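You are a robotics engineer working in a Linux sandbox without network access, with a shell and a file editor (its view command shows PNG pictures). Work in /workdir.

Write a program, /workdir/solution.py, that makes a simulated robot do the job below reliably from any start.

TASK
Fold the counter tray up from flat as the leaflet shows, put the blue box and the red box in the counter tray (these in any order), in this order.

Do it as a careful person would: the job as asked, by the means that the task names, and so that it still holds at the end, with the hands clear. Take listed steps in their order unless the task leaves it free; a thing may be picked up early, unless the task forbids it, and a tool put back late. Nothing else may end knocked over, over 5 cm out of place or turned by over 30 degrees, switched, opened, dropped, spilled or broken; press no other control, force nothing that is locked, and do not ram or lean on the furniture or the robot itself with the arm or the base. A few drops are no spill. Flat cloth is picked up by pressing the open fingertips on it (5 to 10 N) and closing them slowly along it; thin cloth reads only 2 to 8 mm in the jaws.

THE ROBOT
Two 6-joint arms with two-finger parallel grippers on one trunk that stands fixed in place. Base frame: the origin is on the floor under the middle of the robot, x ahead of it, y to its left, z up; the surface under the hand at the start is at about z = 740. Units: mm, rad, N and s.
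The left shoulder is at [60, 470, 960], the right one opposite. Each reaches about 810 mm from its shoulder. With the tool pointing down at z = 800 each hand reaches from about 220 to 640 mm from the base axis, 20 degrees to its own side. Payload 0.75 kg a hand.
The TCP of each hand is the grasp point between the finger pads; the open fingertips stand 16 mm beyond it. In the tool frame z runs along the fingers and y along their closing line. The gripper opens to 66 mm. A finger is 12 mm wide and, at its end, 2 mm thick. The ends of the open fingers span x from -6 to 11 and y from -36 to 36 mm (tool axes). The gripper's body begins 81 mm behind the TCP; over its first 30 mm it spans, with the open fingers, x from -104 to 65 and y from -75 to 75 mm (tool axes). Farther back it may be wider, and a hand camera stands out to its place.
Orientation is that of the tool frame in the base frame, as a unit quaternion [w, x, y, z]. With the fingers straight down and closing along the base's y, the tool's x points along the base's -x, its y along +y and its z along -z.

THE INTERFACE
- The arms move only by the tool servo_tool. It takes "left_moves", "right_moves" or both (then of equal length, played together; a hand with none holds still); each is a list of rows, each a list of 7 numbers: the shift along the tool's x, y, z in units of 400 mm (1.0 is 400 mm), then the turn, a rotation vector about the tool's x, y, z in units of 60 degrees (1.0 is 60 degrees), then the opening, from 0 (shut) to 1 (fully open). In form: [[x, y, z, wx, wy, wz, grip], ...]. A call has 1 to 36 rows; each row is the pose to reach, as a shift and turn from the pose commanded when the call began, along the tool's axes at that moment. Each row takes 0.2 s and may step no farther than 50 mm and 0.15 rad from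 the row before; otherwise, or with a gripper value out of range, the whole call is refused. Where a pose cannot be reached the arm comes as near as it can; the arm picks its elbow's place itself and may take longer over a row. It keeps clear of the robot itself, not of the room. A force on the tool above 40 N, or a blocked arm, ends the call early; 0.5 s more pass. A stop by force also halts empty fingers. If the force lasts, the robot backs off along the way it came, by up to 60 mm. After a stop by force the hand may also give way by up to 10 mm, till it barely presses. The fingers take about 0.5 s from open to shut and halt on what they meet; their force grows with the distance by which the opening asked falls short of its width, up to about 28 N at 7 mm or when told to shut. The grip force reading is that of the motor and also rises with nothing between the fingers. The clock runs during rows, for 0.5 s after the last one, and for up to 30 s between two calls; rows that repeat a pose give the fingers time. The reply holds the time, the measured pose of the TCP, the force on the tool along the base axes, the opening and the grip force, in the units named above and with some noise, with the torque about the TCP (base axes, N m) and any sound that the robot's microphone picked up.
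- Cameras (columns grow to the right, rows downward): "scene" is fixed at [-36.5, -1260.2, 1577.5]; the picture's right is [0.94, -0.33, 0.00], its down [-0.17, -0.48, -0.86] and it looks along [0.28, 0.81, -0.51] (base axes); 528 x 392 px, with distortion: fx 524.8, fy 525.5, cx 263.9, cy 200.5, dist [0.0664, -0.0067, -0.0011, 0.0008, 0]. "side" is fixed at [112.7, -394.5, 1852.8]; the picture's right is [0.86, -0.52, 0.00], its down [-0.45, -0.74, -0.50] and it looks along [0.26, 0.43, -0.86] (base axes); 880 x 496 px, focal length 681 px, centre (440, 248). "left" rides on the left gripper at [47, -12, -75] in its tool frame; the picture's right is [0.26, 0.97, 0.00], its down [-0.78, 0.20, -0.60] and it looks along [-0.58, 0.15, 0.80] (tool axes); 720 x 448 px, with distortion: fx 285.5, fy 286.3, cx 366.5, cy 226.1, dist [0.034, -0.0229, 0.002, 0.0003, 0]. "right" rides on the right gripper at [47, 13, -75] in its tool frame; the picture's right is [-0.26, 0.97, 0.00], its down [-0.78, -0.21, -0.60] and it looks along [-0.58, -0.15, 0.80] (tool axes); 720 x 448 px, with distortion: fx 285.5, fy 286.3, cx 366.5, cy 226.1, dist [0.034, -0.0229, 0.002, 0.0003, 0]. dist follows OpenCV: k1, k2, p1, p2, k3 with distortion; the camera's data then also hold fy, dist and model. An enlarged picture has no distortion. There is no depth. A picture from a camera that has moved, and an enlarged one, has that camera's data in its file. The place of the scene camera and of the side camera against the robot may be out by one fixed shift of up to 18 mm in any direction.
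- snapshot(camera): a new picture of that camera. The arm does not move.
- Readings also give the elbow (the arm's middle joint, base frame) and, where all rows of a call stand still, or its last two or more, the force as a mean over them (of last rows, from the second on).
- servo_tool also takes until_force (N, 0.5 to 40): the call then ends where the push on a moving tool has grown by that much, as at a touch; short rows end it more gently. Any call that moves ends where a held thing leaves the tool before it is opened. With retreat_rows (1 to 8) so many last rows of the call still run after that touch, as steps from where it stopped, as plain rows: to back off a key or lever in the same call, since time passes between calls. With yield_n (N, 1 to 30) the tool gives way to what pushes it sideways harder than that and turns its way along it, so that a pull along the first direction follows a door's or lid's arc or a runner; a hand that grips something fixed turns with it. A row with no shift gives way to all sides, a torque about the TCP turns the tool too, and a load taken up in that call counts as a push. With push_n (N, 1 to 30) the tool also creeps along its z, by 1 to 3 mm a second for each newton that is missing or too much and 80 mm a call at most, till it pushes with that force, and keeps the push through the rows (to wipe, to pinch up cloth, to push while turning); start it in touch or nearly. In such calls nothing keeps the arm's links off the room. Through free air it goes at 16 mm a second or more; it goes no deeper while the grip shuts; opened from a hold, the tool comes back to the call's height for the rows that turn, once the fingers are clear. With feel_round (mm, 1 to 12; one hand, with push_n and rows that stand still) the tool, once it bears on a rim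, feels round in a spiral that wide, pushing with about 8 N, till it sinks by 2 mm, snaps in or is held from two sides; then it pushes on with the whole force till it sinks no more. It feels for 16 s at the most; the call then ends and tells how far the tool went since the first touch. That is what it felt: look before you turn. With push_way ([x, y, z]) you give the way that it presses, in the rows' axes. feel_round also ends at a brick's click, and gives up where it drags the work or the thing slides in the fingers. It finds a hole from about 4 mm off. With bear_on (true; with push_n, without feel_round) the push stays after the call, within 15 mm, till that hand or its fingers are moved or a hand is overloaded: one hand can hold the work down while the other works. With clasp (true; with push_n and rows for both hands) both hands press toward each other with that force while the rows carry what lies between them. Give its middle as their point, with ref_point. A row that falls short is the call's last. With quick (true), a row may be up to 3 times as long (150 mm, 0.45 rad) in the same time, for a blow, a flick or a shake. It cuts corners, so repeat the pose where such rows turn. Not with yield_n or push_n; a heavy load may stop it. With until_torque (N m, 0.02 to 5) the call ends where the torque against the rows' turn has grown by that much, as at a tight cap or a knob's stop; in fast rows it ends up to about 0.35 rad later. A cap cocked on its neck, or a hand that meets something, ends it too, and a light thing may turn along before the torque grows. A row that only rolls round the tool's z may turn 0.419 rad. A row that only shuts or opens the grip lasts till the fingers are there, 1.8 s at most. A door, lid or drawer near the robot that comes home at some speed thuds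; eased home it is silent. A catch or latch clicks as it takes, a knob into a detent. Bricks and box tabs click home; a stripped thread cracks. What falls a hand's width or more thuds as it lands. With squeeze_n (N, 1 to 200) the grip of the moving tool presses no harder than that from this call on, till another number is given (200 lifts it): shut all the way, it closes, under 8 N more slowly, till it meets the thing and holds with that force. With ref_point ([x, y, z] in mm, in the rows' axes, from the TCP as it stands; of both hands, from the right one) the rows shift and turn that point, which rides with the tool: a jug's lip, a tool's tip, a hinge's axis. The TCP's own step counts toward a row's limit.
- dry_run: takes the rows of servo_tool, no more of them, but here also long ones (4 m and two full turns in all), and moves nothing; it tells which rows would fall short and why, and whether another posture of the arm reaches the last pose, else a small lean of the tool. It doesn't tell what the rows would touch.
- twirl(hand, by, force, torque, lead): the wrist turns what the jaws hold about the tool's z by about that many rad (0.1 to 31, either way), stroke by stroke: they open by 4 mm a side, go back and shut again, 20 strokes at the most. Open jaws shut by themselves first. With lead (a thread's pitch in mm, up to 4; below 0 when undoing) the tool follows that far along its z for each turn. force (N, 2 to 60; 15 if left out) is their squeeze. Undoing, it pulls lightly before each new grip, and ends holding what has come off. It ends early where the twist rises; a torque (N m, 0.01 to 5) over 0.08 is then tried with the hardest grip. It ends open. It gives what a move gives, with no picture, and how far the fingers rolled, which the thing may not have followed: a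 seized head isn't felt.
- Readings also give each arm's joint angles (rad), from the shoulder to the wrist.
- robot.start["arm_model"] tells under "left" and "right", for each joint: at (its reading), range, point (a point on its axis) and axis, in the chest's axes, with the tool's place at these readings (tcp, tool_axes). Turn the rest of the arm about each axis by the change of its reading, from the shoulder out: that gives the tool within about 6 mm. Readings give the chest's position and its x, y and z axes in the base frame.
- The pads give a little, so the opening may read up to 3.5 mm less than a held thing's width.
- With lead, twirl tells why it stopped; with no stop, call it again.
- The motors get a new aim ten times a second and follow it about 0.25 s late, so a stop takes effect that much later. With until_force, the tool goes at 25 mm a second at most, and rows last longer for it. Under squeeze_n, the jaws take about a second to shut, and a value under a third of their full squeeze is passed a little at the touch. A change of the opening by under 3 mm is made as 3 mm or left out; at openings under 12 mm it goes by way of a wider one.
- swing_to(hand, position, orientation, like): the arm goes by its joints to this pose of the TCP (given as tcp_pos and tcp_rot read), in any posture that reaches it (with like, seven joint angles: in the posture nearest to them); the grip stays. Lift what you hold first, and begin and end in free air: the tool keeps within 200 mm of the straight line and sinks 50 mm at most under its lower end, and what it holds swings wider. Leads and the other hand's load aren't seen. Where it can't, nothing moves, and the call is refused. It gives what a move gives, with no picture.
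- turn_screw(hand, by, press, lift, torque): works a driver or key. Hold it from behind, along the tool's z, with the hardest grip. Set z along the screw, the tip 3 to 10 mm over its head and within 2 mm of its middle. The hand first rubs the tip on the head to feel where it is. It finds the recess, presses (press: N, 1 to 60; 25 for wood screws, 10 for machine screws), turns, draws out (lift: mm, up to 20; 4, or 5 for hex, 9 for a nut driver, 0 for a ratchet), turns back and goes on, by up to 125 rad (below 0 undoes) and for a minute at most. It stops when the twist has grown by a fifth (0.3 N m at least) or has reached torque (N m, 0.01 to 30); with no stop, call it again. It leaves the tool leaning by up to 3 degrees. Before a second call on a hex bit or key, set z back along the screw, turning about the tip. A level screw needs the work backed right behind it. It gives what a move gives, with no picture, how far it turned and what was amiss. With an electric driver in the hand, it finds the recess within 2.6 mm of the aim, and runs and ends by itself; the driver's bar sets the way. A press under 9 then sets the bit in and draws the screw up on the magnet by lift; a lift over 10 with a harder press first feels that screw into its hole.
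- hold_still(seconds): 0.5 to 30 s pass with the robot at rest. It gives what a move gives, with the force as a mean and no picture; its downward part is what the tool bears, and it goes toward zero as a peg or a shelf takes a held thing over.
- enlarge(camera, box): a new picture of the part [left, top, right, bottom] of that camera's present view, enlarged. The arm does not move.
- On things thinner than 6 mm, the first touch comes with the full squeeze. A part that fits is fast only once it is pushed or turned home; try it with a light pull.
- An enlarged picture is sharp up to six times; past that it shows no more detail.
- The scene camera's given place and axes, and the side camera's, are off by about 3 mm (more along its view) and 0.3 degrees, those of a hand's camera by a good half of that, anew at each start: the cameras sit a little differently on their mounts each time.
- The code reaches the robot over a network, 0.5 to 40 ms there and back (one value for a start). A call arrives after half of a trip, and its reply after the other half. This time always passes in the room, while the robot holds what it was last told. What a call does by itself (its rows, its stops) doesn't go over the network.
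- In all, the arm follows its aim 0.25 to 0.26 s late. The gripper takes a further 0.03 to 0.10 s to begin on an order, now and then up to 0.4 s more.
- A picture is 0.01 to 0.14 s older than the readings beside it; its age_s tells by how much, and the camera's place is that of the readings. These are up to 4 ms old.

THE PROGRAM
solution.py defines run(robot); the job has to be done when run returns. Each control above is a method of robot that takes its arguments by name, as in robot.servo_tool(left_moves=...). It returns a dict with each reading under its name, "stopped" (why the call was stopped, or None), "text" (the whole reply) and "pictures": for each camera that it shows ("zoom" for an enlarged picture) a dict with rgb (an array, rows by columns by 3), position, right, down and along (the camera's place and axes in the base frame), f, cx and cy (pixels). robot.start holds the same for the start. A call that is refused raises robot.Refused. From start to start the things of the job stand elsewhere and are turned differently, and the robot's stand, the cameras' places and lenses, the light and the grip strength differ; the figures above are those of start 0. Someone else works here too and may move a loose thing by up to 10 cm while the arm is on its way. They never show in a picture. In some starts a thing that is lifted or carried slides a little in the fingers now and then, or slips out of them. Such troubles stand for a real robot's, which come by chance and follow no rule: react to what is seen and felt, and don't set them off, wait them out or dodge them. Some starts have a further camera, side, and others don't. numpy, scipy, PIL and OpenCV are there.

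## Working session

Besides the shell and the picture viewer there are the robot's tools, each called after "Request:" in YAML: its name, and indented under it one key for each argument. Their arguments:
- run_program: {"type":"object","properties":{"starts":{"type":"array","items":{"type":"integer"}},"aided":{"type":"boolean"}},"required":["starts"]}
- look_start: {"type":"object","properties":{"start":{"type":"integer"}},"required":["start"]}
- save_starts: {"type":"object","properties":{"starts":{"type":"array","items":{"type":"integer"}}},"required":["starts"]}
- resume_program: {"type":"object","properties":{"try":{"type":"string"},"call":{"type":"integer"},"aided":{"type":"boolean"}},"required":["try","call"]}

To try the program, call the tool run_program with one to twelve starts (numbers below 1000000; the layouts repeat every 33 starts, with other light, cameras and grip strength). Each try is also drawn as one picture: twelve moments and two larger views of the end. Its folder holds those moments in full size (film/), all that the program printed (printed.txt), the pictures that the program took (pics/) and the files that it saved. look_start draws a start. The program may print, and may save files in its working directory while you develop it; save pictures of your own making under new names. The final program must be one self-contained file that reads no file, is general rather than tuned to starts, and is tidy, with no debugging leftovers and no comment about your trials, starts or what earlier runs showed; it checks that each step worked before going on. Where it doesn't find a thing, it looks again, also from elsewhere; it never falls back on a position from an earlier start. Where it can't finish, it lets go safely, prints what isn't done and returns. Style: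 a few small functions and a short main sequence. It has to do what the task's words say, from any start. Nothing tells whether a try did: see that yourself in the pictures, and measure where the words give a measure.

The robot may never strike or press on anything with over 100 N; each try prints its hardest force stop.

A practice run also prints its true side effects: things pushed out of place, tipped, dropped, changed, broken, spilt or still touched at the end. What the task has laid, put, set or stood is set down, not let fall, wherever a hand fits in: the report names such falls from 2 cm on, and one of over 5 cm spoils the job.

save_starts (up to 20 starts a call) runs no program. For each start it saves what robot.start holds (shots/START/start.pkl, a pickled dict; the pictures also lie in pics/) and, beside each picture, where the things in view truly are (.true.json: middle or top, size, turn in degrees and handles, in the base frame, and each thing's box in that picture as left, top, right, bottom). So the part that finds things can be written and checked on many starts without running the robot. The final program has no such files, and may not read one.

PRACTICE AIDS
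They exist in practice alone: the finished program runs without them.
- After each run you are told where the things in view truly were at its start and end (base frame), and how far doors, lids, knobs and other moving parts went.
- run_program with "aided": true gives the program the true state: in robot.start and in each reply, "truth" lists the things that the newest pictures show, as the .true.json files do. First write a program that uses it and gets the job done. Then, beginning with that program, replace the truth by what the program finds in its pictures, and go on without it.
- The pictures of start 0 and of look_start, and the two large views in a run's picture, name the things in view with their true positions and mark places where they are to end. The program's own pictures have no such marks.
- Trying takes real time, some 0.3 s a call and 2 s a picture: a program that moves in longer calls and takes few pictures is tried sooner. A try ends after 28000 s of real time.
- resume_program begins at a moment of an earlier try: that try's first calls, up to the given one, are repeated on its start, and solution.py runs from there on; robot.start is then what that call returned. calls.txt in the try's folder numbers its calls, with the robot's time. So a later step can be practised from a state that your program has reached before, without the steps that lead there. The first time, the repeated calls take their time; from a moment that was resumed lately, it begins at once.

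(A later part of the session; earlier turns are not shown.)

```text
truly, at the end (base frame, mm): counter tray middle [395.0, 14.0, 741.0], turned 85.0 degrees; blue box middle [398.0, 51.0, 764.0], turned -5.0 degrees; counter tray inside top [391.0, 14.0, 743.0], turned 85.0 degrees; red box middle [394.0, -21.0, 764.0], turned 176.0 degrees; counter tray left wall top middle [387.0, -73.0, 799.0], turned to 91.4 degrees (shut 90.0, open 0.0); counter tray right wall top middle [402.0, 101.0, 799.0], turned to 90.2 degrees (shut 90.0, open 0.0); counter tray left outer wall middle [387.0, -77.0, 771.0], turned to 89.5 degrees (shut 90.0, open 0.0); counter tray right outer wall middle [402.0, 105.0, 771.0], turned to 89.5 degrees (shut 90.0, open 0.0); counter tray left inner wall middle [388.0, -70.0, 771.0], turned to 87.9 degrees (shut 90.0, open 0.0); counter tray right inner wall middle [402.0, 98.0, 771.0], turned to 89.1 degrees (shut 90.0, open 0.0); counter tray left front ear middle [422.0, -76.0, 769.0], turned to 89.6 degrees (shut 90.0, open 0.0); counter tray right back ear middle [367.0, 104.0, 769.0], turned to 89.6 degrees (shut 90.0, open 0.0); counter tray left back ear middle [352.0, -70.0, 769.0], turned to 89.6 degrees (shut 90.0, open 0.0); counter tray right front ear middle [437.0, 98.0, 769.0], turned to 89.6 degrees (shut 90.0, open 0.0); counter tray front wall middle [458.0, 9.0, 771.0], turned to 90.6 degrees (shut 90.0, open 0.0); counter tray back wall middle [331.0, 19.0, 771.0], turned to 90.0 degrees (shut 90.0, open 0.0)
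truly, parts that move: counter tray right back ear turns from 90 (shut) to 0 (open) degrees: 0 at the start, -29.4 to 172 on the way, 89.6 at the end; counter tray right inner wall turns from 90 (shut) to 0 (open) degrees: 0 at the start, 0 to 108.9 on the way, 89.1 at the end; counter tray right wall top turns from 90 (shut) to 0 (open) degrees: 0 at the start, 0 to 99.5 on the way, 90.2 at the end; counter tray left front ear turns from 90 (shut) to 0 (open) degrees: 0 at the start, -14.6 to 172 on the way, 89.6 at the end; counter tray right outer wall turns from 90 (shut) to 0 (open) degrees: 0 at the start, 0 to 90.4 on the way, 89.5 at the end; counter tray left wall top turns from 90 (shut) to 0 (open) degrees: 0 at the start, 0 to 99.6 on the way, 91.4 at the end; counter tray left outer wall turns from 90 (shut) to 0 (open) degrees: 0 at the start, 0 to 90.5 on the way, 89.5 at the end; counter tray left inner wall turns from 90 (shut) to 0 (open) degrees: 0 at the start, 0 to 109.6 on the way, 87.9 at the end
The tray is folded and both boxes are in it.

start 91832: the program ran to its end; ended at 651 s after 327 calls; force stops 0; side effects: none; picture: runs/076_start91832/film.png
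truly, at the start (base frame, mm): counter tray middle [444.0, 53.0, 741.0], turned 64.0 degrees; blue box middle [419.0, 303.0, 761.0], turned -178.0 degrees; counter tray inside top [440.0, 54.0, 743.0], turned 64.0 degrees; red box middle [320.0, -213.0, 761.0], turned -172.0 degrees; counter tray left inner wall middle [364.0, -113.0, 741.0], turned to 0.0 degrees (shut 90.0, open 0.0); counter tray left wall top middle [378.0, -85.0, 741.0], turned to 0.0 degrees (shut 90.0, open 0.0); counter tray left outer wall middle [392.0, -55.0, 741.0], turned to 0.0 degrees (shut 90.0, open 0.0); counter tray left back ear middle [311.0, -12.0, 741.0], turned to 0.0 degrees (shut 90.0, open 0.0); counter tray left front ear middle [476.0, -92.0, 741.0], turned to 0.0 degrees (shut 90.0, open 0.0); counter tray right back ear middle [412.0, 197.0, 741.0], turned to 0.0 degrees (shut 90.0, open 0.0); counter tray back wall middle [360.0, 93.0, 741.0], turned to 0.0 degrees (shut 90.0, open 0.0); counter tray front wall middle [528.0, 12.0, 741.0], turned to 0.0 degrees (shut 90.0, open 0.0); counter tray right wall top middle [510.0, 190.0, 741.0], turned to 0.0 degrees (shut 90.0, open 0.0); counter tray right outer wall middle [496.0, 161.0, 741.0], turned to 0.0 degrees (shut 90.0, open 0.0); counter tray right inner wall middle [524.0, 219.0, 741.0], turned to 0.0 degrees (shut 90.0, open 0.0); counter tray right front ear middle [577.0, 117.0, 741.0], turned to 0.0 degrees (shut 90.0, open 0.0)
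truly, at the end (base frame, mm): counter tray middle [387.0, 16.0, 741.0], turned 90.0 degrees; blue box middle [387.0, 54.0, 764.0], turned -180.0 degrees; counter tray inside top [383.0, 16.0, 743.0], turned 90.0 degrees; red box middle [388.0, -19.0, 764.0], turned -180.0 degrees; counter tray left wall top middle [386.0, -72.0, 799.0], turned to 90.5 degrees (shut 90.0, open 0.0); counter tray right wall top middle [387.0, 104.0, 799.0], turned to 91.1 degrees (shut 90.0, open 0.0); counter tray left outer wall middle [386.0, -75.0, 771.0], turned to 89.5 degrees (shut 90.0, open 0.0); counter tray right outer wall middle [387.0, 107.0, 771.0], turned to 89.5 degrees (shut 90.0, open 0.0); counter tray left inner wall middle [386.0, -68.0, 771.0], turned to 88.7 degrees (shut 90.0, open 0.0); counter tray right inner wall middle [387.0, 100.0, 771.0], turned to 88.2 degrees (shut 90.0, open 0.0); counter tray left front ear middle [422.0, -72.0, 769.0], turned to 89.6 degrees (shut 90.0, open 0.0); counter tray left back ear middle [351.0, -72.0, 769.0], turned to 89.6 degrees (shut 90.0, open 0.0); counter tray right front ear middle [422.0, 103.0, 769.0], turned to 89.6 degrees (shut 90.0, open 0.0); counter tray right back ear middle [351.0, 103.0, 769.0], turned to 89.6 degrees (shut 90.0, open 0.0); counter tray front wall middle [450.0, 16.0, 771.0], turned to 90.6 degrees (shut 90.0, open 0.0); counter tray back wall middle [323.0, 16.0, 771.0], turned to 90.2 degrees (shut 90.0, open 0.0)
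truly, parts that move: counter tray left inner wall turns from 90 (shut) to 0 (open) degrees: 0 at the start, 0 to 107.9 on the way, 88.7 at the end; counter tray left wall top turns from 90 (shut) to 0 (open) degrees: 0 at the start, 0 to 98.2 on the way, 90.5 at the end; counter tray left outer wall turns from 90 (shut) to 0 (open) degrees: 0 at the start, 0 to 90.4 on the way, 89.5 at the end; counter tray left back ear turns from 90 (shut) to 0 (open) degrees: 0 at the start, -27.7 to 172 on the way, 89.6 at the end; counter tray left front ear turns from 90 (shut) to 0 (open) degrees: 0 at the start, -8.7 to 172 on the way, 89.6 at the end; counter tray right back ear turns from 90 (shut) to 0 (open) degrees: 0 at the start, -27.7 to 172 on the way, 89.6 at the end; counter tray back wall turns from 90 (shut) to 0 (open) degrees: 0 at the start, 0 to 146.2 on the way, 90.2 at the end; counter tray front wall turns from 90 (shut) to 0 (open) degrees: 0 at the start, 0 to 138.9 on the way, 90.6 at the end
The tray is folded and both boxes are in it.

start 95034: the program ran to its end; ended at 596 s after 293 calls; force stops 0; side effects: none; picture: runs/076_start95034/film.png
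truly, at the start (base frame, mm): counter tray middle [349.0, 169.0, 741.0], turned -85.0 degrees; blue box middle [537.0, 489.0, 761.0], turned -95.0 degrees; counter tray inside top [353.0, 169.0, 743.0], turned -85.0 degrees; red box middle [437.0, -156.0, 761.0], turned -99.0 degrees; counter tray right front ear middle [267.0, 46.0, 741.0], turned to 0.0 degrees (shut 90.0, open 0.0); counter tray right wall top middle [362.0, 17.0, 741.0], turned to 0.0 degrees (shut 90.0, open 0.0); counter tray right outer wall middle [359.0, 49.0, 741.0], turned to 0.0 degrees (shut 90.0, open 0.0); counter tray right inner wall middle [364.0, -15.0, 741.0], turned to 0.0 degrees (shut 90.0, open 0.0); counter tray front wall middle [256.0, 161.0, 741.0], turned to 0.0 degrees (shut 90.0, open 0.0); counter tray right back ear middle [450.0, 61.0, 741.0], turned to 0.0 degrees (shut 90.0, open 0.0); counter tray back wall middle [442.0, 177.0, 741.0], turned to -0.0 degrees (shut 90.0, open 0.0); counter tray left wall top middle [337.0, 321.0, 741.0], turned to 0.0 degrees (shut 90.0, open 0.0); counter tray left inner wall middle [334.0, 353.0, 741.0], turned to 0.0 degrees (shut 90.0, open 0.0); counter tray left outer wall middle [340.0, 289.0, 741.0], turned to 0.0 degrees (shut 90.0, open 0.0); counter tray left front ear middle [248.0, 277.0, 741.0], turned to 0.0 degrees (shut 90.0, open 0.0); counter tray left back ear middle [431.0, 292.0, 741.0], turned to 0.0 degrees (shut 90.0, open 0.0)
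truly, at the end (base frame, mm): counter tray middle [370.0, 16.0, 741.0], turned -89.0 degrees; blue box middle [370.0, 54.0, 764.0], turned 1.0 degrees; counter tray inside top [374.0, 16.0, 743.0], turned -89.0 degrees; red box middle [374.0, -20.0, 764.0], turned -179.0 degrees; counter tray right wall top middle [372.0, -72.0, 799.0], turned to 90.7 degrees (shut 90.0, open 0.0); counter tray left wall top middle [368.0, 104.0, 799.0], turned to 90.8 degrees (shut 90.0, open 0.0); counter tray right outer wall middle [372.0, -75.0, 771.0], turned to 89.5 degrees (shut 90.0, open 0.0); counter tray left outer wall middle [368.0, 107.0, 771.0], turned to 89.5 degrees (shut 90.0, open 0.0); counter tray right inner wall middle [372.0, -68.0, 771.0], turned to 88.6 degrees (shut 90.0, open 0.0); counter tray left inner wall middle [368.0, 100.0, 771.0], turned to 88.5 degrees (shut 90.0, open 0.0); counter tray right front ear middle [337.0, -73.0, 769.0], turned to 89.6 degrees (shut 90.0, open 0.0); counter tray right back ear middle [407.0, -71.0, 769.0], turned to 89.6 degrees (shut 90.0, open 0.0); counter tray left back ear middle [403.0, 104.0, 769.0], turned to 89.6 degrees (shut 90.0, open 0.0); counter tray left front ear middle [333.0, 103.0, 769.0], turned to 89.6 degrees (shut 90.0, open 0.0); counter tray front wall middle [307.0, 14.0, 771.0], turned to 90.6 degrees (shut 90.0, open 0.0); counter tray back wall middle [434.0, 17.0, 771.0], turned to 90.6 degrees (shut 90.0, open 0.0)
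truly, parts that move: counter tray right front ear turns from 90 (shut) to 0 (open) degrees: 0 at the start, -27.6 to 172 on the way, 89.6 at the end; counter tray right wall top turns from 90 (shut) to 0 (open) degrees: 0 at the start, 0 to 98.1 on the way, 90.7 at the end; counter tray right outer wall turns from 90 (shut) to 0 (open) degrees: 0 at the start, 0 to 90.4 on the way, 89.5 at the end; counter tray right inner wall turns from 90 (shut) to 0 (open) degrees: 0 at the start, -0.1 to 109.8 on the way, 88.6 at the end; counter tray front wall turns from 90 (shut) to 0 (open) degrees: 0 at the start, 0 to 146.1 on the way, 90.6 at the end; counter tray right back ear turns from 90 (shut) to 0 (open) degrees: 0 at the start, -27.9 to 172 on the way, 89.6 at the end; counter tray back wall turns from 90 (shut) to 0 (open) degrees: -0 at the start, -0 to 146.8 on the way, 90.6 at the end; counter tray left wall top turns from 90 (shut) to 0 (open) degrees: 0 at the start, 0 to 98.4 on the way, 90.8 at the end
The tray is folded and both boxes are in it.

start 98237: the program ran to its end; ended at 602 s after 291 calls; force stops 0; side effects: none; picture: runs/076_start98237/film.png
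truly, at the start (base frame, mm): counter tray middle [397.0, 146.0, 741.0], turned -24.0 degrees; blue box middle [581.0, 460.0, 761.0], turned -42.0 degrees; counter tray inside top [399.0, 150.0, 743.0], turned -24.0 degrees; red box middle [394.0, -184.0, 761.0], turned 132.0 degrees; counter tray front wall middle [359.0, 61.0, 741.0], turned to 0.0 degrees (shut 90.0, open 0.0); counter tray right front ear middle [465.0, 15.0, 741.0], turned to 0.0 degrees (shut 90.0, open 0.0); counter tray left front ear middle [254.0, 110.0, 741.0], turned to 0.0 degrees (shut 90.0, open 0.0); counter tray right outer wall middle [506.0, 97.0, 741.0], turned to 0.0 degrees (shut 90.0, open 0.0); counter tray right wall top middle [536.0, 83.0, 741.0], turned to 0.0 degrees (shut 90.0, open 0.0); counter tray left outer wall middle [288.0, 196.0, 741.0], turned to 0.0 degrees (shut 90.0, open 0.0); counter tray right inner wall middle [565.0, 70.0, 741.0], turned to 0.0 degrees (shut 90.0, open 0.0); counter tray left wall top middle [258.0, 209.0, 741.0], turned to 0.0 degrees (shut 90.0, open 0.0); counter tray back wall middle [436.0, 231.0, 741.0], turned to 0.0 degrees (shut 90.0, open 0.0); counter tray left back ear middle [329.0, 278.0, 741.0], turned to 0.0 degrees (shut 90.0, open 0.0); counter tray right back ear middle [541.0, 182.0, 741.0], turned to 0.0 degrees (shut 90.0, open 0.0); counter tray left inner wall middle [229.0, 222.0, 741.0], turned to 0.0 degrees (shut 90.0, open 0.0)
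truly, at the end (base frame, mm): counter tray middle [406.0, 18.0, 741.0], turned -84.0 degrees; blue box middle [402.0, 52.0, 764.0], turned 7.0 degrees; counter tray inside top [410.0, 18.0, 743.0], turned -84.0 degrees; red box middle [409.0, -17.0, 764.0], turned -174.0 degrees; counter tray right wall top middle [415.0, -69.0, 799.0], turned to 91.3 degrees (shut 90.0, open 0.0); counter tray left wall top middle [396.0, 105.0, 799.0], turned to 89.6 degrees (shut 90.0, open 0.0); counter tray right outer wall middle [416.0, -73.0, 771.0], turned to 89.5 degrees (shut 90.0, open 0.0); counter tray left outer wall middle [396.0, 108.0, 771.0], turned to 89.5 degrees (shut 90.0, open 0.0); counter tray right inner wall middle [415.0, -66.0, 771.0], turned to 88.0 degrees (shut 90.0, open 0.0); counter tray right front ear middle [380.0, -73.0, 769.0], turned to 89.6 degrees (shut 90.0, open 0.0); counter tray left inner wall middle [397.0, 101.0, 771.0], turned to 89.7 degrees (shut 90.0, open 0.0); counter tray left back ear middle [431.0, 109.0, 769.0], turned to 89.6 degrees (shut 90.0, open 0.0); counter tray right back ear middle [450.0, -65.0, 769.0], turned to 89.6 degrees (shut 90.0, open 0.0); counter tray left front ear middle [361.0, 101.0, 769.0], turned to 89.6 degrees (shut 90.0, open 0.0); counter tray front wall middle [342.0, 11.0, 771.0], turned to 90.3 degrees (shut 90.0, open 0.0); counter tray back wall middle [469.0, 25.0, 771.0], turned to 90.7 degrees (shut 90.0, open 0.0)
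truly, parts that move: counter tray front wall turns from 90 (shut) to 0 (open) degrees: 0 at the start, 0 to 147 on the way, 90.3 at the end; counter tray right front ear turns from 90 (shut) to 0 (open) degrees: 0 at the start, -28.6 to 172 on the way, 89.6 at the end; counter tray left front ear turns from 90 (shut) to 0 (open) degrees: 0 at the start, -28.6 to 172 on the way, 89.6 at the end; counter tray right outer wall turns from 90 (shut) to 0 (open) degrees: 0 at the start, 0 to 90.4 on the way, 89.5 at the end; counter tray right wall top turns from 90 (shut) to 0 (open) degrees: 0 at the start, 0 to 98.4 on the way, 91.3 at the end; counter tray left outer wall turns from 90 (shut) to 0 (open) degrees: 0 at the start, 0 to 90.5 on the way, 89.5 at the end; counter tray right inner wall turns from 90 (shut) to 0 (open) degrees: 0 at the start, 0 to 109.7 on the way, 88 at the end; counter tray left wall top turns from 90 (shut) to 0 (open) degrees: 0 at the start, 0 to 99.3 on the way, 89.6 at the end
The tray is folded and both boxes are in it.

start 101440: the program ran to its end; ended at 579 s after 277 calls; force stops 0; side effects: none; picture: runs/076_start101440/film.png
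truly, at the start (base frame, mm): counter tray middle [393.0, 17.0, 741.0], turned 85.0 degrees; blue box middle [496.0, 421.0, 761.0], turned 148.0 degrees; counter tray inside top [389.0, 17.0, 743.0], turned 85.0 degrees; red box middle [563.0, -255.0, 761.0], turned -28.0 degrees; counter tray left outer wall middle [383.0, -103.0, 741.0], turned to 0.0 degrees (shut 90.0, open 0.0); counter tray left back ear middle [292.0, -91.0, 741.0], turned to 0.0 degrees (shut 90.0, open 0.0); counter tray left wall top middle [380.0, -135.0, 741.0], turned to 0.0 degrees (shut 90.0, open 0.0); counter tray left inner wall middle [377.0, -167.0, 741.0], turned to 0.0 degrees (shut 90.0, open 0.0); counter tray back wall middle [301.0, 25.0, 741.0], turned to 0.0 degrees (shut 90.0, open 0.0); counter tray right inner wall middle [409.0, 200.0, 741.0], turned to 0.0 degrees (shut 90.0, open 0.0); counter tray right wall top middle [407.0, 169.0, 741.0], turned to 0.0 degrees (shut 90.0, open 0.0); counter tray left front ear middle [475.0, -107.0, 741.0], turned to 0.0 degrees (shut 90.0, open 0.0); counter tray right outer wall middle [404.0, 136.0, 741.0], turned to 0.0 degrees (shut 90.0, open 0.0); counter tray right back ear middle [312.0, 140.0, 741.0], turned to 0.0 degrees (shut 90.0, open 0.0); counter tray front wall middle [486.0, 9.0, 741.0], turned to 0.0 degrees (shut 90.0, open 0.0); counter tray right front ear middle [495.0, 124.0, 741.0], turned to 0.0 degrees (shut 90.0, open 0.0)
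truly, at the end (base frame, mm): counter tray middle [372.0, 12.0, 741.0], turned 85.0 degrees; blue box middle [375.0, 47.0, 764.0], turned 175.0 degrees; counter tray inside top [368.0, 12.0, 743.0], turned 85.0 degrees; red box middle [367.0, -24.0, 764.0], turned -5.0 degrees; counter tray left wall top middle [365.0, -76.0, 799.0], turned to 90.4 degrees (shut 90.0, open 0.0); counter tray right wall top middle [380.0, 99.0, 799.0], turned to 90.4 degrees (shut 90.0, open 0.0); counter tray left outer wall middle [364.0, -79.0, 771.0], turned to 89.5 degrees (shut 90.0, open 0.0); counter tray right outer wall middle [380.0, 102.0, 771.0], turned to 89.5 degrees (shut 90.0, open 0.0); counter tray left inner wall middle [365.0, -72.0, 771.0], turned to 88.9 degrees (shut 90.0, open 0.0); counter tray left front ear middle [400.0, -79.0, 769.0], turned to 89.6 degrees (shut 90.0, open 0.0); counter tray right inner wall middle [379.0, 95.0, 771.0], turned to 88.9 degrees (shut 90.0, open 0.0); counter tray right back ear middle [344.0, 102.0, 769.0], turned to 89.6 degrees (shut 90.0, open 0.0); counter tray left back ear middle [329.0, -73.0, 769.0], turned to 89.6 degrees (shut 90.0, open 0.0); counter tray right front ear middle [415.0, 96.0, 769.0], turned to 89.6 degrees (shut 90.0, open 0.0); counter tray front wall middle [436.0, 6.0, 771.0], turned to 90.7 degrees (shut 90.0, open 0.0); counter tray back wall middle [308.0, 17.0, 771.0], turned to 89.4 degrees (shut 90.0, open 0.0)
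truly, parts that move: counter tray left outer wall turns from 90 (shut) to 0 (open) degrees: 0 at the start, 0 to 90.4 on the way, 89.5 at the end; counter tray left back ear turns from 90 (shut) to 0 (open) degrees: 0 at the start, -26.2 to 172 on the way, 89.6 at the end; counter tray left wall top turns from 90 (shut) to 0 (open) degrees: 0 at the start, 0 to 99.2 on the way, 90.4 at the end; counter tray left inner wall turns from 90 (shut) to 0 (open) degrees: 0 at the start, 0 to 102.5 on the way, 88.9 at the end; counter tray back wall turns from 90 (shut) to 0 (open) degrees: 0 at the start, 0 to 145.6 on the way, 89.4 at the end; counter tray right inner wall turns from 90 (shut) to 0 (open) degrees: 0 at the start, 0 to 109.7 on the way, 88.9 at the end; counter tray right wall top turns from 90 (shut) to 0 (open) degrees: 0 at the start, 0 to 98.3 on the way, 90.4 at the end; counter tray left front ear turns from 90 (shut) to 0 (open) degrees: 0 at the start, -12.4 to 172 on the way, 89.6 at the end
The tray is folded and both boxes are in it.

start 104642: the program ran to its end; ended at 583 s after 283 calls; force stops 0; side effects: none; picture: runs/076_start104642/film.png
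truly, at the start (base frame, mm): counter tray middle [421.0, 127.0, 741.0], turned 66.0 degrees; blue box middle [322.0, 435.0, 761.0], turned 168.0 degrees; counter tray inside top [417.0, 128.0, 743.0], turned 66.0 degrees; red box middle [542.0, -147.0, 761.0], turned -150.0 degrees; counter tray right back ear middle [385.0, 270.0, 741.0], turned to 0.0 degrees (shut 90.0, open 0.0); counter tray right inner wall middle [497.0, 295.0, 741.0], turned to 0.0 degrees (shut 90.0, open 0.0); counter tray right wall top middle [484.0, 266.0, 741.0], turned to 0.0 degrees (shut 90.0, open 0.0); counter tray right outer wall middle [471.0, 236.0, 741.0], turned to 0.0 degrees (shut 90.0, open 0.0); counter tray left inner wall middle [345.0, -41.0, 741.0], turned to 0.0 degrees (shut 90.0, open 0.0); counter tray left wall top middle [358.0, -12.0, 741.0], turned to 0.0 degrees (shut 90.0, open 0.0); counter tray back wall middle [336.0, 165.0, 741.0], turned to 0.0 degrees (shut 90.0, open 0.0); counter tray left outer wall middle [372.0, 17.0, 741.0], turned to 0.0 degrees (shut 90.0, open 0.0); counter tray left back ear middle [290.0, 59.0, 741.0], turned to 0.0 degrees (shut 90.0, open 0.0); counter tray left front ear middle [457.0, -17.0, 741.0], turned to 0.0 degrees (shut 90.0, open 0.0); counter tray right front ear middle [552.0, 195.0, 741.0], turned to 0.0 degrees (shut 90.0, open 0.0); counter tray front wall middle [506.0, 88.0, 741.0], turned to 0.0 degrees (shut 90.0, open 0.0)
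truly, at the end (base frame, mm): counter tray middle [369.0, 12.0, 741.0], turned 96.0 degrees; blue box middle [366.0, 51.0, 764.0], turned -174.0 degrees; counter tray inside top [365.0, 12.0, 743.0], turned 96.0 degrees; red box middle [374.0, -24.0, 764.0], turned -174.0 degrees; counter tray right wall top middle [359.0, 99.0, 799.0], turned to 90.7 degrees (shut 90.0, open 0.0); counter tray left wall top middle [378.0, -75.0, 799.0], turned to 90.2 degrees (shut 90.0, open 0.0); counter tray right outer wall middle [359.0, 103.0, 771.0], turned to 89.5 degrees (shut 90.0, open 0.0); counter tray left outer wall middle [379.0, -78.0, 771.0], turned to 89.5 degrees (shut 90.0, open 0.0); counter tray right inner wall middle [360.0, 96.0, 771.0], turned to 88.6 degrees (shut 90.0, open 0.0); counter tray right front ear middle [394.0, 103.0, 769.0], turned to 89.6 degrees (shut 90.0, open 0.0); counter tray left inner wall middle [378.0, -71.0, 771.0], turned to 89.1 degrees (shut 90.0, open 0.0); counter tray left back ear middle [343.0, -79.0, 769.0], turned to 89.6 degrees (shut 90.0, open 0.0); counter tray right back ear middle [324.0, 95.0, 769.0], turned to 89.6 degrees (shut 90.0, open 0.0); counter tray left front ear middle [413.0, -71.0, 769.0], turned to 89.6 degrees (shut 90.0, open 0.0); counter tray front wall middle [432.0, 19.0, 771.0], turned to 90.7 degrees (shut 90.0, open 0.0); counter tray back wall middle [305.0, 5.0, 771.0], turned to 90.5 degrees (shut 90.0, open 0.0)
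truly, parts that move: counter tray right back ear turns from 90 (shut) to 0 (open) degrees: 0 at the start, -30.6 to 172 on the way, 89.6 at the end; counter tray right inner wall turns from 90 (shut) to 0 (open) degrees: 0 at the start, 0 to 109.4 on the way, 88.6 at the end; counter tray right wall top turns from 90 (shut) to 0 (open) degrees: 0 at the start, 0 to 98.5 on the way, 90.7 at the end; counter tray right outer wall turns from 90 (shut) to 0 (open) degrees: 0 at the start, 0 to 90.4 on the way, 89.5 at the end; counter tray left inner wall turns from 90 (shut) to 0 (open) degrees: 0 at the start, 0 to 109.1 on the way, 89.1 at the end; counter tray left wall top turns from 90 (shut) to 0 (open) degrees: 0 at the start, 0 to 98.3 on the way, 90.2 at the end; counter tray back wall turns from 90 (shut) to 0 (open) degrees: 0 at the start, 0 to 147.4 on the way, 90.5 at the end; counter tray left outer wall turns from 90 (shut) to 0 (open) degrees: 0 at the start, 0 to 90.4 on the way, 89.5 at the end
The tray is folded and both boxes are in it.

start 107812: the program ran to its end; ended at 625 s after 304 calls; force stops 0; side effects: none; picture: runs/076_start107812/film.png
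truly, at the start (base frame, mm): counter tray middle [350.0, 149.0, 741.0], turned 149.0 degrees; blue box middle [322.0, 463.0, 761.0], turned -70.0 degrees; counter tray inside top [348.0, 146.0, 743.0], turned 149.0 degrees; red box middle [533.0, -144.0, 761.0], turned 95.0 degrees; long anchor bolt middle [413.0, -570.0, 798.0], turned -90.0 degrees; long anchor bolt middle [357.0, -570.0, 798.0], turned -90.0 degrees; long anchor bolt middle [469.0, -570.0, 798.0], turned -90.0 degrees; long anchor bolt middle [301.0, -570.0, 798.0], turned -90.0 degrees; long slit sleeve middle [413.0, -510.0, 786.0], turned -55.0 degrees; long slit sleeve middle [357.0, -510.0, 786.0], turned -115.0 degrees; drilled bolt holder middle [385.0, -540.0, 757.0], turned -90.0 degrees; long slit sleeve middle [469.0, -510.0, 786.0], turned -90.0 degrees; long slit sleeve middle [301.0, -510.0, 786.0], turned -80.0 degrees; counter tray right front ear middle [299.0, 288.0, 741.0], turned to 0.0 degrees (shut 90.0, open 0.0); counter tray front wall middle [398.0, 229.0, 741.0], turned to 0.0 degrees (shut 90.0, open 0.0); counter tray right outer wall middle [247.0, 212.0, 741.0], turned to 0.0 degrees (shut 90.0, open 0.0)
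truly, at the end (base frame, mm): counter tray middle [396.0, 15.0, 741.0], turned 93.0 degrees; blue box middle [395.0, 49.0, 764.0], turned 3.0 degrees; counter tray inside top [392.0, 15.0, 743.0], turned 93.0 degrees; red box middle [399.0, -21.0, 764.0], turned 3.0 degrees; counter tray left wall top middle [401.0, -73.0, 799.0], turned to 91.4 degrees (shut 90.0, open 0.0); counter tray right wall top middle [392.0, 102.0, 799.0], turned to 89.4 degrees (shut 90.0, open 0.0); counter tray left outer wall middle [401.0, -76.0, 771.0], turned to 89.5 degrees (shut 90.0, open 0.0); counter tray right outer wall middle [392.0, 106.0, 771.0], turned to 89.5 degrees (shut 90.0, open 0.0); counter tray left inner wall middle [401.0, -69.0, 771.0], turned to 87.9 degrees (shut 90.0, open 0.0); counter tray right inner wall middle [392.0, 99.0, 771.0], turned to 89.9 degrees (shut 90.0, open 0.0); counter tray left back ear middle [366.0, -74.0, 769.0], turned to 89.6 degrees (shut 90.0, open 0.0); counter tray right front ear middle [427.0, 104.0, 769.0], turned to 89.6 degrees (shut 90.0, open 0.0); counter tray left front ear middle [436.0, -71.0, 769.0], turned to 89.6 degrees (shut 90.0, open 0.0); counter tray right back ear middle [357.0, 101.0, 769.0], turned to 89.6 degrees (shut 90.0, open 0.0); counter tray back wall middle [333.0, 12.0, 771.0], turned to 90.4 degrees (shut 90.0, open 0.0); counter tray front wall middle [460.0, 18.0, 771.0], turned to 90.6 degrees (shut 90.0, open 0.0)
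truly, parts that move: counter tray right front ear turns from 90 (shut) to 0 (open) degrees: 0 at the start, -14.2 to 172 on the way, 89.6 at the end; counter tray front wall turns from 90 (shut) to 0 (open) degrees: 0 at the start, 0 to 141.5 on the way, 90.6 at the end; counter tray right outer wall turns from 90 (shut) to 0 (open) degrees: 0 at the start, 0 to 90.4 on the way, 89.5 at the end; counter tray right wall top turns from 90 (shut) to 0 (open) degrees: 0 at the start, 0 to 97.8 on the way, 89.4 at the end; counter tray right inner wall turns from 90 (shut) to 0 (open) degrees: 0 at the start, 0 to 110.4 on the way, 89.9 at the end; counter tray right back ear turns from 90 (shut) to 0 (open) degrees: 0 at the start, -24.1 to 172 on the way, 89.6 at the end; counter tray back wall turns from 90 (shut) to 0 (open) degrees: 0 at the start, 0 to 144.9 on the way, 90.4 at the end; counter tray left front ear turns from 90 (shut) to 0 (open) degrees: 0 at the start, -14.2 to 172 on the way, 89.6 at the end
The tray is folded and both boxes are in it.
```

View /workdir/runs/076_start82226/film.png

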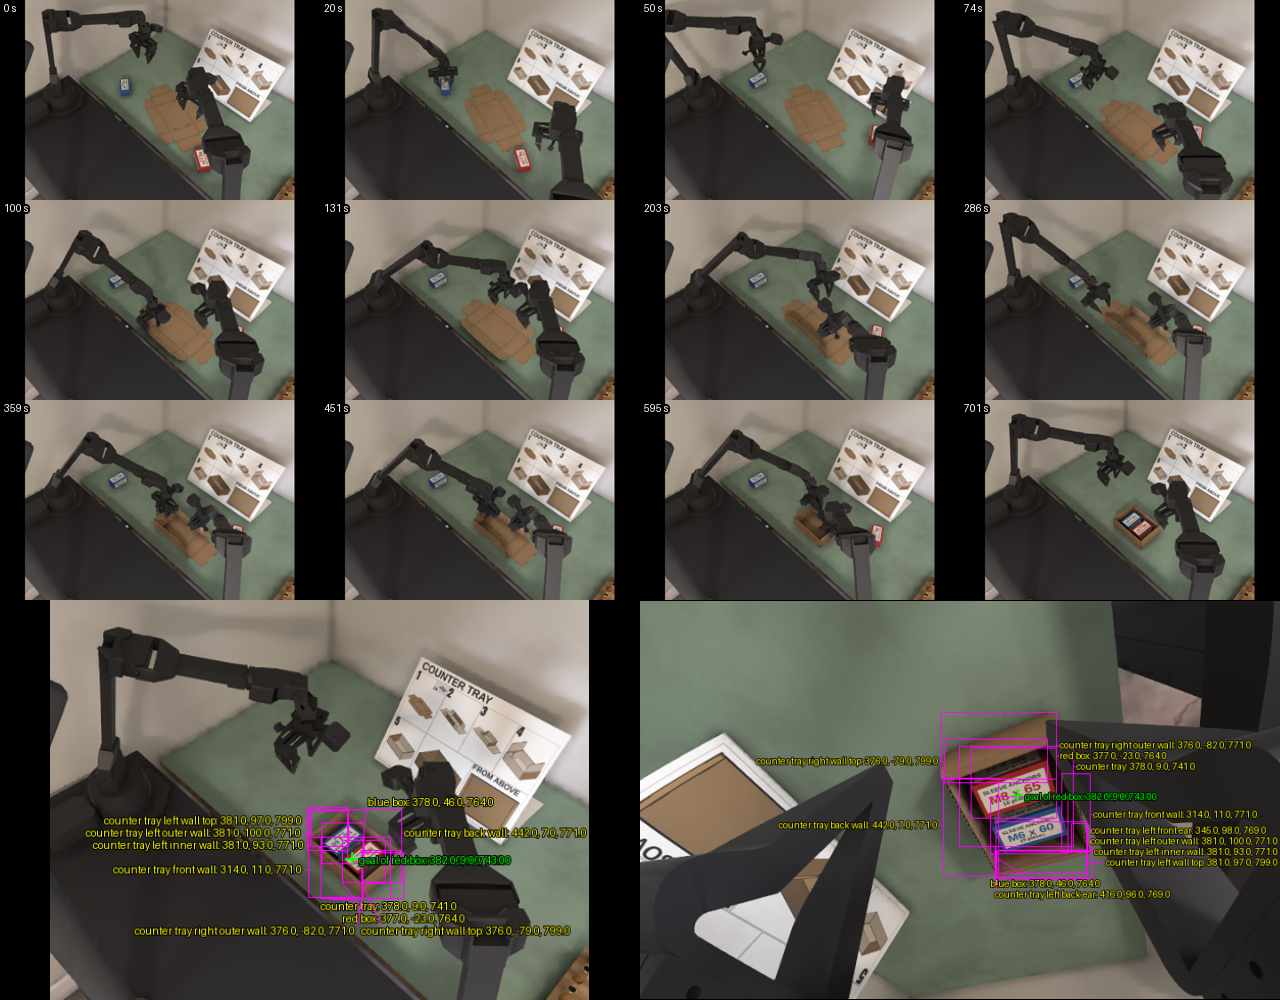

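```bash
cd /workdir && cmp solution.py final_v2.py && echo same; for d in runs/076_*; do echo "$d: $(tr '\n' '|' < $d/printed.txt | cut -c1-300)"; done; sed -n 420,790p solution.py
```

```text
same
runs/076_start101440: The tray is folded and both boxes are in it.|
runs/076_start104642: The tray is folded and both boxes are in it.|
runs/076_start107812: The tray is folded and both boxes are in it.|
runs/076_start72618: The tray is folded and both boxes are in it.|
runs/076_start75821: The tray is folded and both boxes are in it.|
runs/076_start79024: The tray is folded and both boxes are in it.|
runs/076_start82226: the tabs didn't click home|The tray is folded and both boxes are in it.|
runs/076_start85428: The tray is folded and both boxes are in it.|
runs/076_start88630: The tray is folded and both boxes are in it.|
runs/076_start91832: The tray is folded and both boxes are in it.|
runs/076_start95034: The tray is folded and both boxes are in it.|
runs/076_start98237: The tray is folded and both boxes are in it.|

def sample(image, pixels):
    return map_coordinates(image, np.nan_to_num([pixels[..., 1], pixels[..., 0]], nan=-1), order=int(image.dtype != bool))


# A quarter of the blank's outer edge, clockwise.
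OUTLINE = [((0, 210.3), (21, 210.3)), ((23, 213.5), (44, 213.5)), ((46, 210.3), (57.7, 210.3)), ((57.7, 210.3), (61.3, 150)),
           ((70, 146.5), (103.5, 146.5)), ((103.5, 146.5), (117, 122)), ((117, 122), (119.5, 87.5)), ((121.3, 87.5), (121.3, 0))]


def outline_points():
    """Points along the blank's edge, and the outward direction at each."""
    points, normals = [], []
    for a, b in np.pad(np.array(OUTLINE), ((0, 0), (0, 0), (0, 1))):
        count = int(np.linalg.norm(b - a) / 5)
        for mirror in ((1, 1, 1), (1, -1, 1), (-1, 1, 1), (-1, -1, 1)):
            points += [(a + (b - a) * (i + 0.5) / count) * mirror for i in range(count)]
            normals += [np.cross(Z, unit(b - a)) * mirror] * count
    return np.array(points), np.array(normals)


def card_edges(view, pixels, outward, span):
    """Where, along each outward direction, card gives way to table; and whether it does."""
    along = np.arange(-span - 4, span + 4.1, 0.5)
    lines = pixels[:, None] + outward[:, None] * along[:, None]
    red = sample(view.redness, lines)
    drop = (red[:, 6:-10] - red[:, 10:-6]) * sample(view.card, lines[:, :-16]) * sample(view.table, lines[:, 16:])
    best = np.clip(drop.argmax(1), 1, drop.shape[1] - 2)
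    before, at, after = (drop[np.arange(len(best)), best + i] for i in (-1, 0, 1))
    shift = along[8:-8][best] + 0.25 * np.clip((after - before) / (2 * at - before - after + 1e-9), -2, 2)
    return pixels + outward * shift[:, None], at > 0.05


def fit_outline(view, blank):
    """The camera's pose in the flat blank's frame and the weights for misses of that pose, or None."""
    points, normals = outline_points()
    guess = blank.inverse() @ view.pose
    points[:, 2] = np.where(((guess.p - points) * normals).sum(1) > 0, 1, 3)
    x = np.zeros(6)
    for span in (40, 30, 20, 10, 6, 4, 4):
        def seen(where, x):
            return view.pixels(where, guess.nudged(x[:3], x[3:] / 200))
        pixels = seen(points, x)
        outward = unit(seen(points + np.cross(Z, normals), x) - pixels) @ [[0, 1], [-1, 0]]
        edges, found = card_edges(view, pixels, outward, span)
        if found.sum() < 40:
            return None
        fit = least_squares(lambda x: np.r_[((seen(points, x) - edges) * outward).sum(1)[found], x * span / 200],
                            x, loss="cauchy", f_scale=span / 6)
        x = fit.x
    if np.median(np.abs(fit.fun)) > 0.5:
        return None
    covariance = 0.4 * np.linalg.inv(fit.jac.T @ fit.jac) + 0.15 * np.eye(6)
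    return guess.nudged(x[:3], x[3:] / 200), np.linalg.cholesky(np.linalg.inv(covariance)).T


def calibrate(rig, views):
    """Fits the arms' errors and the flat blank's place to hand views of it, and corrects the views' poses."""
    spread = np.array([[0.012, 0.005, 0.006, 0.04, 0.04, 0.04], [5, 5, 2, 0.006, 0.006, 0], [1.5, 1.5, 3, 0.004, 0.004, 0.004]])
    sightings = [(view, *found) for view in views if (found := fit_outline(view, rig.frame))]

    def unpack(x):
        tray = {**rig.tray, **{key: rig.tray[key] + 30 * shift for key, shift in zip(("x", "y", "yaw"), x[36:])}}
        return dict(zip(SIDE, x[:36].reshape(2, 3, 6) * spread)), tray

    def misses(x):
        errors, tray = unpack(x)
        out = [x]
        for view, pose, weight in sightings:
            miss = (place_of(tray) @ pose).inverse() @ view.pose_with(errors[view.arm.hand])
            out.append(weight @ np.r_[miss.p, to_rotvec(miss.R) * 200])
        return np.concatenate(out)

    fit = least_squares(misses, np.zeros(39), loss="soft_l1", f_scale=2, max_nfev=15)
    if not sightings or fit.fun[39:].std() > 3:
        raise Failed("the hand cameras don't agree on where the blank lies")
    errors, rig.tray = unpack(fit.x)
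    for view in views:
        view.arm.errors = errors[view.arm.hand]
        view.pose = view.pose_with(view.arm.errors)
    return [view.arm.hand for view, *_ in sightings]


def panel(frame, corners):
    """A solid piece of the card, 3 mm thick."""
    return frame.point([(x, y, z) for x, y in corners for z in (-1.5, 1.5)])


def tray_solids(tray):
    """The tray's panels, given its place and the angles of its creases."""
    floor = Frame(vec(tray["x"], tray["y"], TABLE + 1.5), turn(Z, tray["yaw"]))
    solids = [panel(floor, product((-64, 64), (-91, 91)))]
    for out in (1, -1):
        wall = floor @ Frame(64 * out * X, turn(Y, -out * tray["wall", out]))
        solids.append(panel(wall, product((0, 57.3 * out), (-87.5, 87.5))))
        for end in (1, -1):
            ear = wall @ Frame(87.5 * end * Y, turn(X, end * tray["ear", out, end]))
            solids.append(panel(ear, EAR * (out, end)))
    for end in (1, -1):
        part, before = floor, 91
        for crease, half, length in (("outer", 65, 58), ("top", 61, 6.5), ("inner", 57.7, 54.8)):
            part, before = part @ Frame(before * end * Y, turn(X, end * tray[crease, end])), length
            solids.append(panel(part, [(x * side, y) for x, y in ((max(half, 61), 0), (half, length * end)) for side in (1, -1)]))
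    return solids


EAR = np.array([(2.5, 0), (55.5, 0), (53, 34.5), (39.5, 59), (4, 59)])
CREASES = [*product(("wall", "outer", "top", "inner"), (1, -1)), *product(["ear"], (1, -1), (1, -1))]
RIM = 61
BOX = vec(90, 52, 42)
BOXES = ("blue", "red")
# A box lies flat on the table, in the tray or on its rim; or on its side or end.
LYING = [{"z": z, "size": BOX} for z in (0, 3, RIM)] + [{"z": 0, "size": BOX[order]} for order in ([0, 2, 1], [1, 2, 0])]


def box_solids(box):
    corners = np.array(list(product((-0.5, 0.5), (-0.5, 0.5), (0, 1)))) * box["size"]
    return [on_table(box["x"], box["y"], box["yaw"]).point(corners + box["z"] * Z)]


def solids_of(thing, state):
    return tray_solids(state) if thing == "tray" else box_solids(state)


def support(views, thing, state):
    """The evidence for a thing within its silhouettes."""
    solids = solids_of(thing, state)
    masks = [view.silhouette(solids) for view in views]
    return sum(cv2.mean(view.evidence[thing], mask)[0] * cv2.countNonZero(mask) for view, mask in zip(views, masks))


def match(views, thing, guess, spread, rounds=1500):
    """The state of a thing whose silhouette best explains the views, by a random search that narrows from the given spread."""
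    def score(state):
        return support(views, thing, state) - 10 * sum(((state[key] - guess[key]) / size) ** 2 for key, size in spread.items())

    dice, state, best = np.random.default_rng(0), guess, score(guess)
    for scale in np.geomspace(1, 0.01, rounds):
        steps = dice.normal(size=len(spread)) * (dice.random(len(spread)) < 2 / len(spread)) * scale
        trial = {**state, **{key: state[key] + step * size for (key, size), step in zip(spread.items(), steps)}}
        if steps.any() and (new := score(trial)) > best:
            state, best = trial, new
    return state


def misfit(views, thing, state):
    """The pixels in and around a thing's silhouette that speak against its state, as a share of those that speak for it."""
    against, favour = 20.0, 1.0
    for view in views:
        mask = view.silhouette(solids_of(thing, state))
        inside, around = view.evidence[thing][mask > 0], view.evidence[thing][cv2.dilate(mask, np.ones((25, 25))) > mask]
        against += (inside < -0.7).sum() + (around > 0.7).sum()
        favour += (inside > 0.7).sum()
    return against / favour


GRID = np.moveaxis(np.mgrid[150:760:5, -460:660:5, TABLE:TABLE + 1], 0, -1)[:, :, 0]


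def find(views, thing, shapes):
    """Searches the table for a thing that has one of these shapes."""
    height, size = (3, 90) if thing == "tray" else (25, 30)
    votes = sum(sample(view.evidence[thing] > 0.7, view.pixels(GRID + height * Z)) * 1.0 for view in views)
    x, y, _ = GRID.reshape(-1, 3)[cv2.GaussianBlur(votes, (0, 0), size / 5, borderType=cv2.BORDER_CONSTANT).argmax()]
    found = [match(views, thing, {**shape, "x": x, "y": y, "yaw": yaw}, {"x": size, "y": size, "yaw": 30}, 200)
             for shape in shapes for yaw in (-60, 0, 60)]
    best = max(found, key=lambda state: support(views, thing, state))
    if misfit(views, thing, best) > 0.6:
        raise Failed(f"the {thing if thing == 'tray' else thing + ' box'} isn't to be seen")
    return {**best, "yaw": (best["yaw"] + 90) % 180 - 90}


def bare(views, points):
    """Whether some view shows the bare table at each point."""
    return np.any([sample(view.table, view.pixels(points)) for view in views], 0)


# ---------------------------------------------------------------- looking

def aside(rig, hand):
    """Where an idle hand waits."""
    return Pose(*rig.frame.inverse() @ BASE @ Frame(vec(300, 300 * SIDE[hand], 260), facing(-30 * SIDE[hand], 90)))


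def survey(rig):
    """Views of the whole table from both hands."""
    views = []
    for x, y, z, heading, dip in ((300, 250, 300, 0, 97), (330, 260, 300, -10, 70), (430, 270, 250, -80, 80)):
        rig.travel({hand: [Pose(vec(x, y * side, z), facing(heading * side, dip))] for hand, side in SIDE.items()}, frame=BASE)
        views += [rig.look(hand) for hand in SIDE]
    return views


def find_all(rig):
    """Finds the flat blank and the boxes, and calibrates the arms roughly. Returns the views."""
    views = survey(rig)
    scene = rig.look("scene")
    rig.tray = find(views + [scene], "tray", [rig.tray])
    calibrate(rig, views)
    for colour in BOXES:
        rig.boxes[colour] = find(views + [scene], colour, LYING[:1])
    return views + [scene]


def calibrate_closely(rig):
    views = []
    for x, y, z, heading, dip, roll in ((-60, 230, 170, -70, 95, 0), (60, 200, 120, -115, 75, 0), (-20, 120, 150, -90, 55, -110),
                                        (-90, 150, 130, -40, 80, 0), (0, 200, 100, -90, 60, -40), (0, 170, 200, -80, 90, 0)):
        rig.travel({hand: [Pose(vec(x, y * side, z), facing(heading * side, dip, roll * side))] for hand, side in SIDE.items()})
        views += [rig.look(hand) for hand in SIDE]
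    sightings = calibrate(rig, views)
    if min(map(sightings.count, SIDE)) < 3:
        raise Failed("the hand cameras see too little of the blank")


def locate(rig, hands=SIDE, guesses=({},)):
    """Looks where the tray now lies, and which of some guesses at the creases that were last moved is nearest."""
    over = on_table(np.clip(rig.tray["x"], 330, 420), np.clip(rig.tray["y"], -110, 110), 0)
    rig.travel({hand: [Pose(vec(0, 170 * SIDE[hand], 200), facing(-80 * SIDE[hand], 90))] for hand in hands}, frame=over)
    views = [rig.look(hand) for hand in hands]
    shapes = [{**rig.tray, **guess} for guess in guesses]
    spread = {"x": 10, "y": 10, "yaw": 4, **{crease: 3 for crease in CREASES if rig.tray[crease]}, **dict.fromkeys(guesses[0], 15)}
    tray = min((match(views, "tray", shape, spread) for shape in shapes), key=lambda tray: misfit(views, "tray", tray))
    if misfit(views, "tray", tray) > 0.06:
        if len(hands) < 2:
            raise Failed("the tray isn't as it was expected")
        views += survey(rig)
        tray = match(views, "tray", find(views + [rig.look("scene")], "tray", shapes), spread)
    rig.tray = tray


def locate_box(rig, colour, *hands):
    """Looks for a box under the hands and, if it isn't there, all over the table. Returns whether it was there."""
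    views = [rig.look(hand) for hand in hands]
    box = match(views, colour, rig.boxes[colour], {"x": 30, "y": 30, "yaw": 30}, 600)
    there = misfit(views, colour, box) < 0.2
    rig.boxes[colour] = box if there else find(views + survey(rig) + [rig.look("scene")], colour, LYING)
    return there


# ---------------------------------------------------------------- boxes

OVER_WALLS = RIM + 25


def grasp_for(rig, box, goals):
    """A hand, and its pose in the box's frame, that grips a box by its long sides and carries it without stretching far."""
    for bend, dip, hand in product((0.8, 0.65, 0.5), (90, 78, 65), sorted(SIDE, key=lambda hand: SIDE[hand] * (80 - box["y"]))):
        inward = turn(Z, -30 * SIDE[hand]) @ X
        for heading in sorted((0, 180), key=lambda heading: -turn(Z, box["yaw"] + heading)[:, 0] @ inward):
            grasp = Pose((box["size"][2] - 17) * Z, facing(heading, dip), box["size"][1] + 14)
            places = [place_of(box)] + [either_way(goal, grasp) for goal in goals]
            if all(rig.arms[hand].can_reach(place @ grasp.plus(z * Z), bend, 0.3) for place, z in product(places, (0, 110))):
                return hand, grasp
    raise Failed("the box is out of reach")


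def lies_below(rig, colour, hand, pose):
    """Takes a hand to a pose over a box, and looks whether the box is still there."""
    expected = place_of(rig.boxes[colour])
    over = rig.frame.inverse() @ expected @ pose.plus(rig.boxes[colour]["z"] * Z)
    rig.travel({hand: [Pose(*over)], OTHER[hand]: [aside(rig, OTHER[hand])]})
    return locate_box(rig, colour, hand) and expected.steps_to(place_of(rig.boxes[colour]), 20, 0.3) == 1


def pick(rig, colour, *goals):
    """Comes down on a box, watching it, and grips it."""
    rig.slipped = None
    for _ in range(4):
        hand, grasp = grasp_for(rig, rig.boxes[colour], goals)
        if all(lies_below(rig, colour, hand, grasp.plus(height * Z)) for height in (110, 42)):
            break
    else:
        raise Failed(f"the {colour} box is never where it was last seen")
    frame, low = place_of(rig.boxes[colour]), grasp.plus(rig.boxes[colour]["z"] * Z)
    rig.travel({hand: [low.plus(30 * Z)]}, frame=frame)
    rig.move({hand: [low]}, 15, frame=frame, until_force=22)
    if rig.arms[hand].lagging() < 9:
        rig.move({hand: [low.opened(0)]}, wait=3, frame=frame, squeeze_n=14)
        if rig.grips(colour, hand):
            rig.held = colour, hand, grasp.opened(0)
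            return hand, grasp.opened(0)
    raise Failed(f"the fingers missed the {colour} box")


def carry(rig, hand, grasp, goal, height):
    """Takes a gripped box to a height over a goal."""
    rig.move({hand: [grasp.plus(height * Z).pushing(3 * Z)]}, 16, frame=goal)
    rig.settle(hand, 2)


def set_down(rig, colour, hand, grasp, goal, floor):
    """Lowers a gripped box till it stands, and lets go of it."""
    box, down = rig.boxes[colour], grasp.plus(floor * Z)
    rig.move({hand: [down.pushing(3 * Z), down, down.pushing(-2 * Z)]}, 10, 1, goal)
    if rig.arms[hand].lagging() > 20:
        raise Failed(f"something is in the way of the {colour} box")
    rig.held = None
    box.update(x=goal.p[0], y=goal.p[1], z=floor, yaw=np.degrees(to_rotvec(goal.R)[2]))
    rig.move({hand: [down.opened(box["size"][1] + 7).plus(z * Z) for z in (0, 0, 0, 10, 50)]}, 12, frame=goal, squeeze_n=200)
    rig.move({hand: [grasp.plus(130 * Z).opened(OPEN)]}, wait=1, frame=goal)
    locate_box(rig, colour, hand)


def either_way(goal, grasp):
    """A box's goal, turned half round if the hand holds the box that way."""
    return goal @ Frame(0 * Z, turn(Z, 180 * (grasp.R[1, 1] < 0)))


def in_tray(rig, colour, margin=0):
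    """Whether a box lies between the tray's walls, with a margin where the fingers grip it."""
    box = rig.boxes[colour]
    beside = place_of(box).point(np.outer((1, -1), (box["size"][1] / 2 + margin) * Y))
    return (np.abs(rig.frame.inverse().point(np.r_[box_solids(box)[0], beside])) < (68, 89, 95)).all()


def free_half(rig):
    return rig.frame.nudged(33 * rig.free_end * Y, 0 * Z)


def draw_tray_from(rig, colour):
    """Makes room for the fingers, if a box lies close beside an end of the tray."""
    x, y, _ = rig.frame.inverse().point(place_of(rig.boxes[colour]).p)
    if abs(x) < 85 and 95 < abs(y) < 145:
        drag(rig, rig.frame.nudged((y - 150 * np.sign(y)) * Y, 0 * Z))
        locate(rig)


def put_in(rig, colour):
    """Carries a box over the tray, which the other hand watches, and sets it down in the free half."""
    hand, grasp = pick(rig, colour, free_half(rig))
    carry(rig, hand, grasp, place_of(rig.boxes[colour]), OVER_WALLS)
    for _ in range(2):
        locate(rig, [OTHER[hand]])
        goal = either_way(free_half(rig), grasp)
        carry(rig, hand, grasp, goal, OVER_WALLS)
    set_down(rig, colour, hand, grasp, goal, 3)


def load(rig, colour):
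    """Gets a box into the tray. One that has slipped in is set down anew, if the fingers fit beside it."""
    locate(rig)
    align(rig, 60, 0.5)
    if rig.slipped == colour:
        locate_box(rig, colour, *SIDE)
    if not in_tray(rig, colour) or rig.slipped == colour and in_tray(rig, colour, 15):
        draw_tray_from(rig, colour)
        put_in(rig, colour)
        locate(rig)
    if not in_tray(rig, colour):
        raise Failed(f"the {colour} box isn't in the tray")
    rig.free_end = -np.sign(rig.frame.inverse().point(place_of(rig.boxes[colour]).p)[1])


def inspect(rig):
    """Looks whether both boxes still lie in the tray, and loads again one that doesn't."""
    for colour in BOXES:
        locate(rig)
        locate_box(rig, colour, *SIDE)
        if not in_tray(rig, colour):
            load(rig, colour)


# ---------------------------------------------------------------- making room

def work_place(views):
    """Where both hands can fold the tray, with its floor on the table and room behind it."""
    def room(x):
        return bare(views, vec(*product((x - 105, x - 95, x - 85, x + 180, x + 190), range(-250, 251, 20), [TABLE]))).sum()

    return on_table(max((386, 378, 394), key=room), 10, 0)
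```

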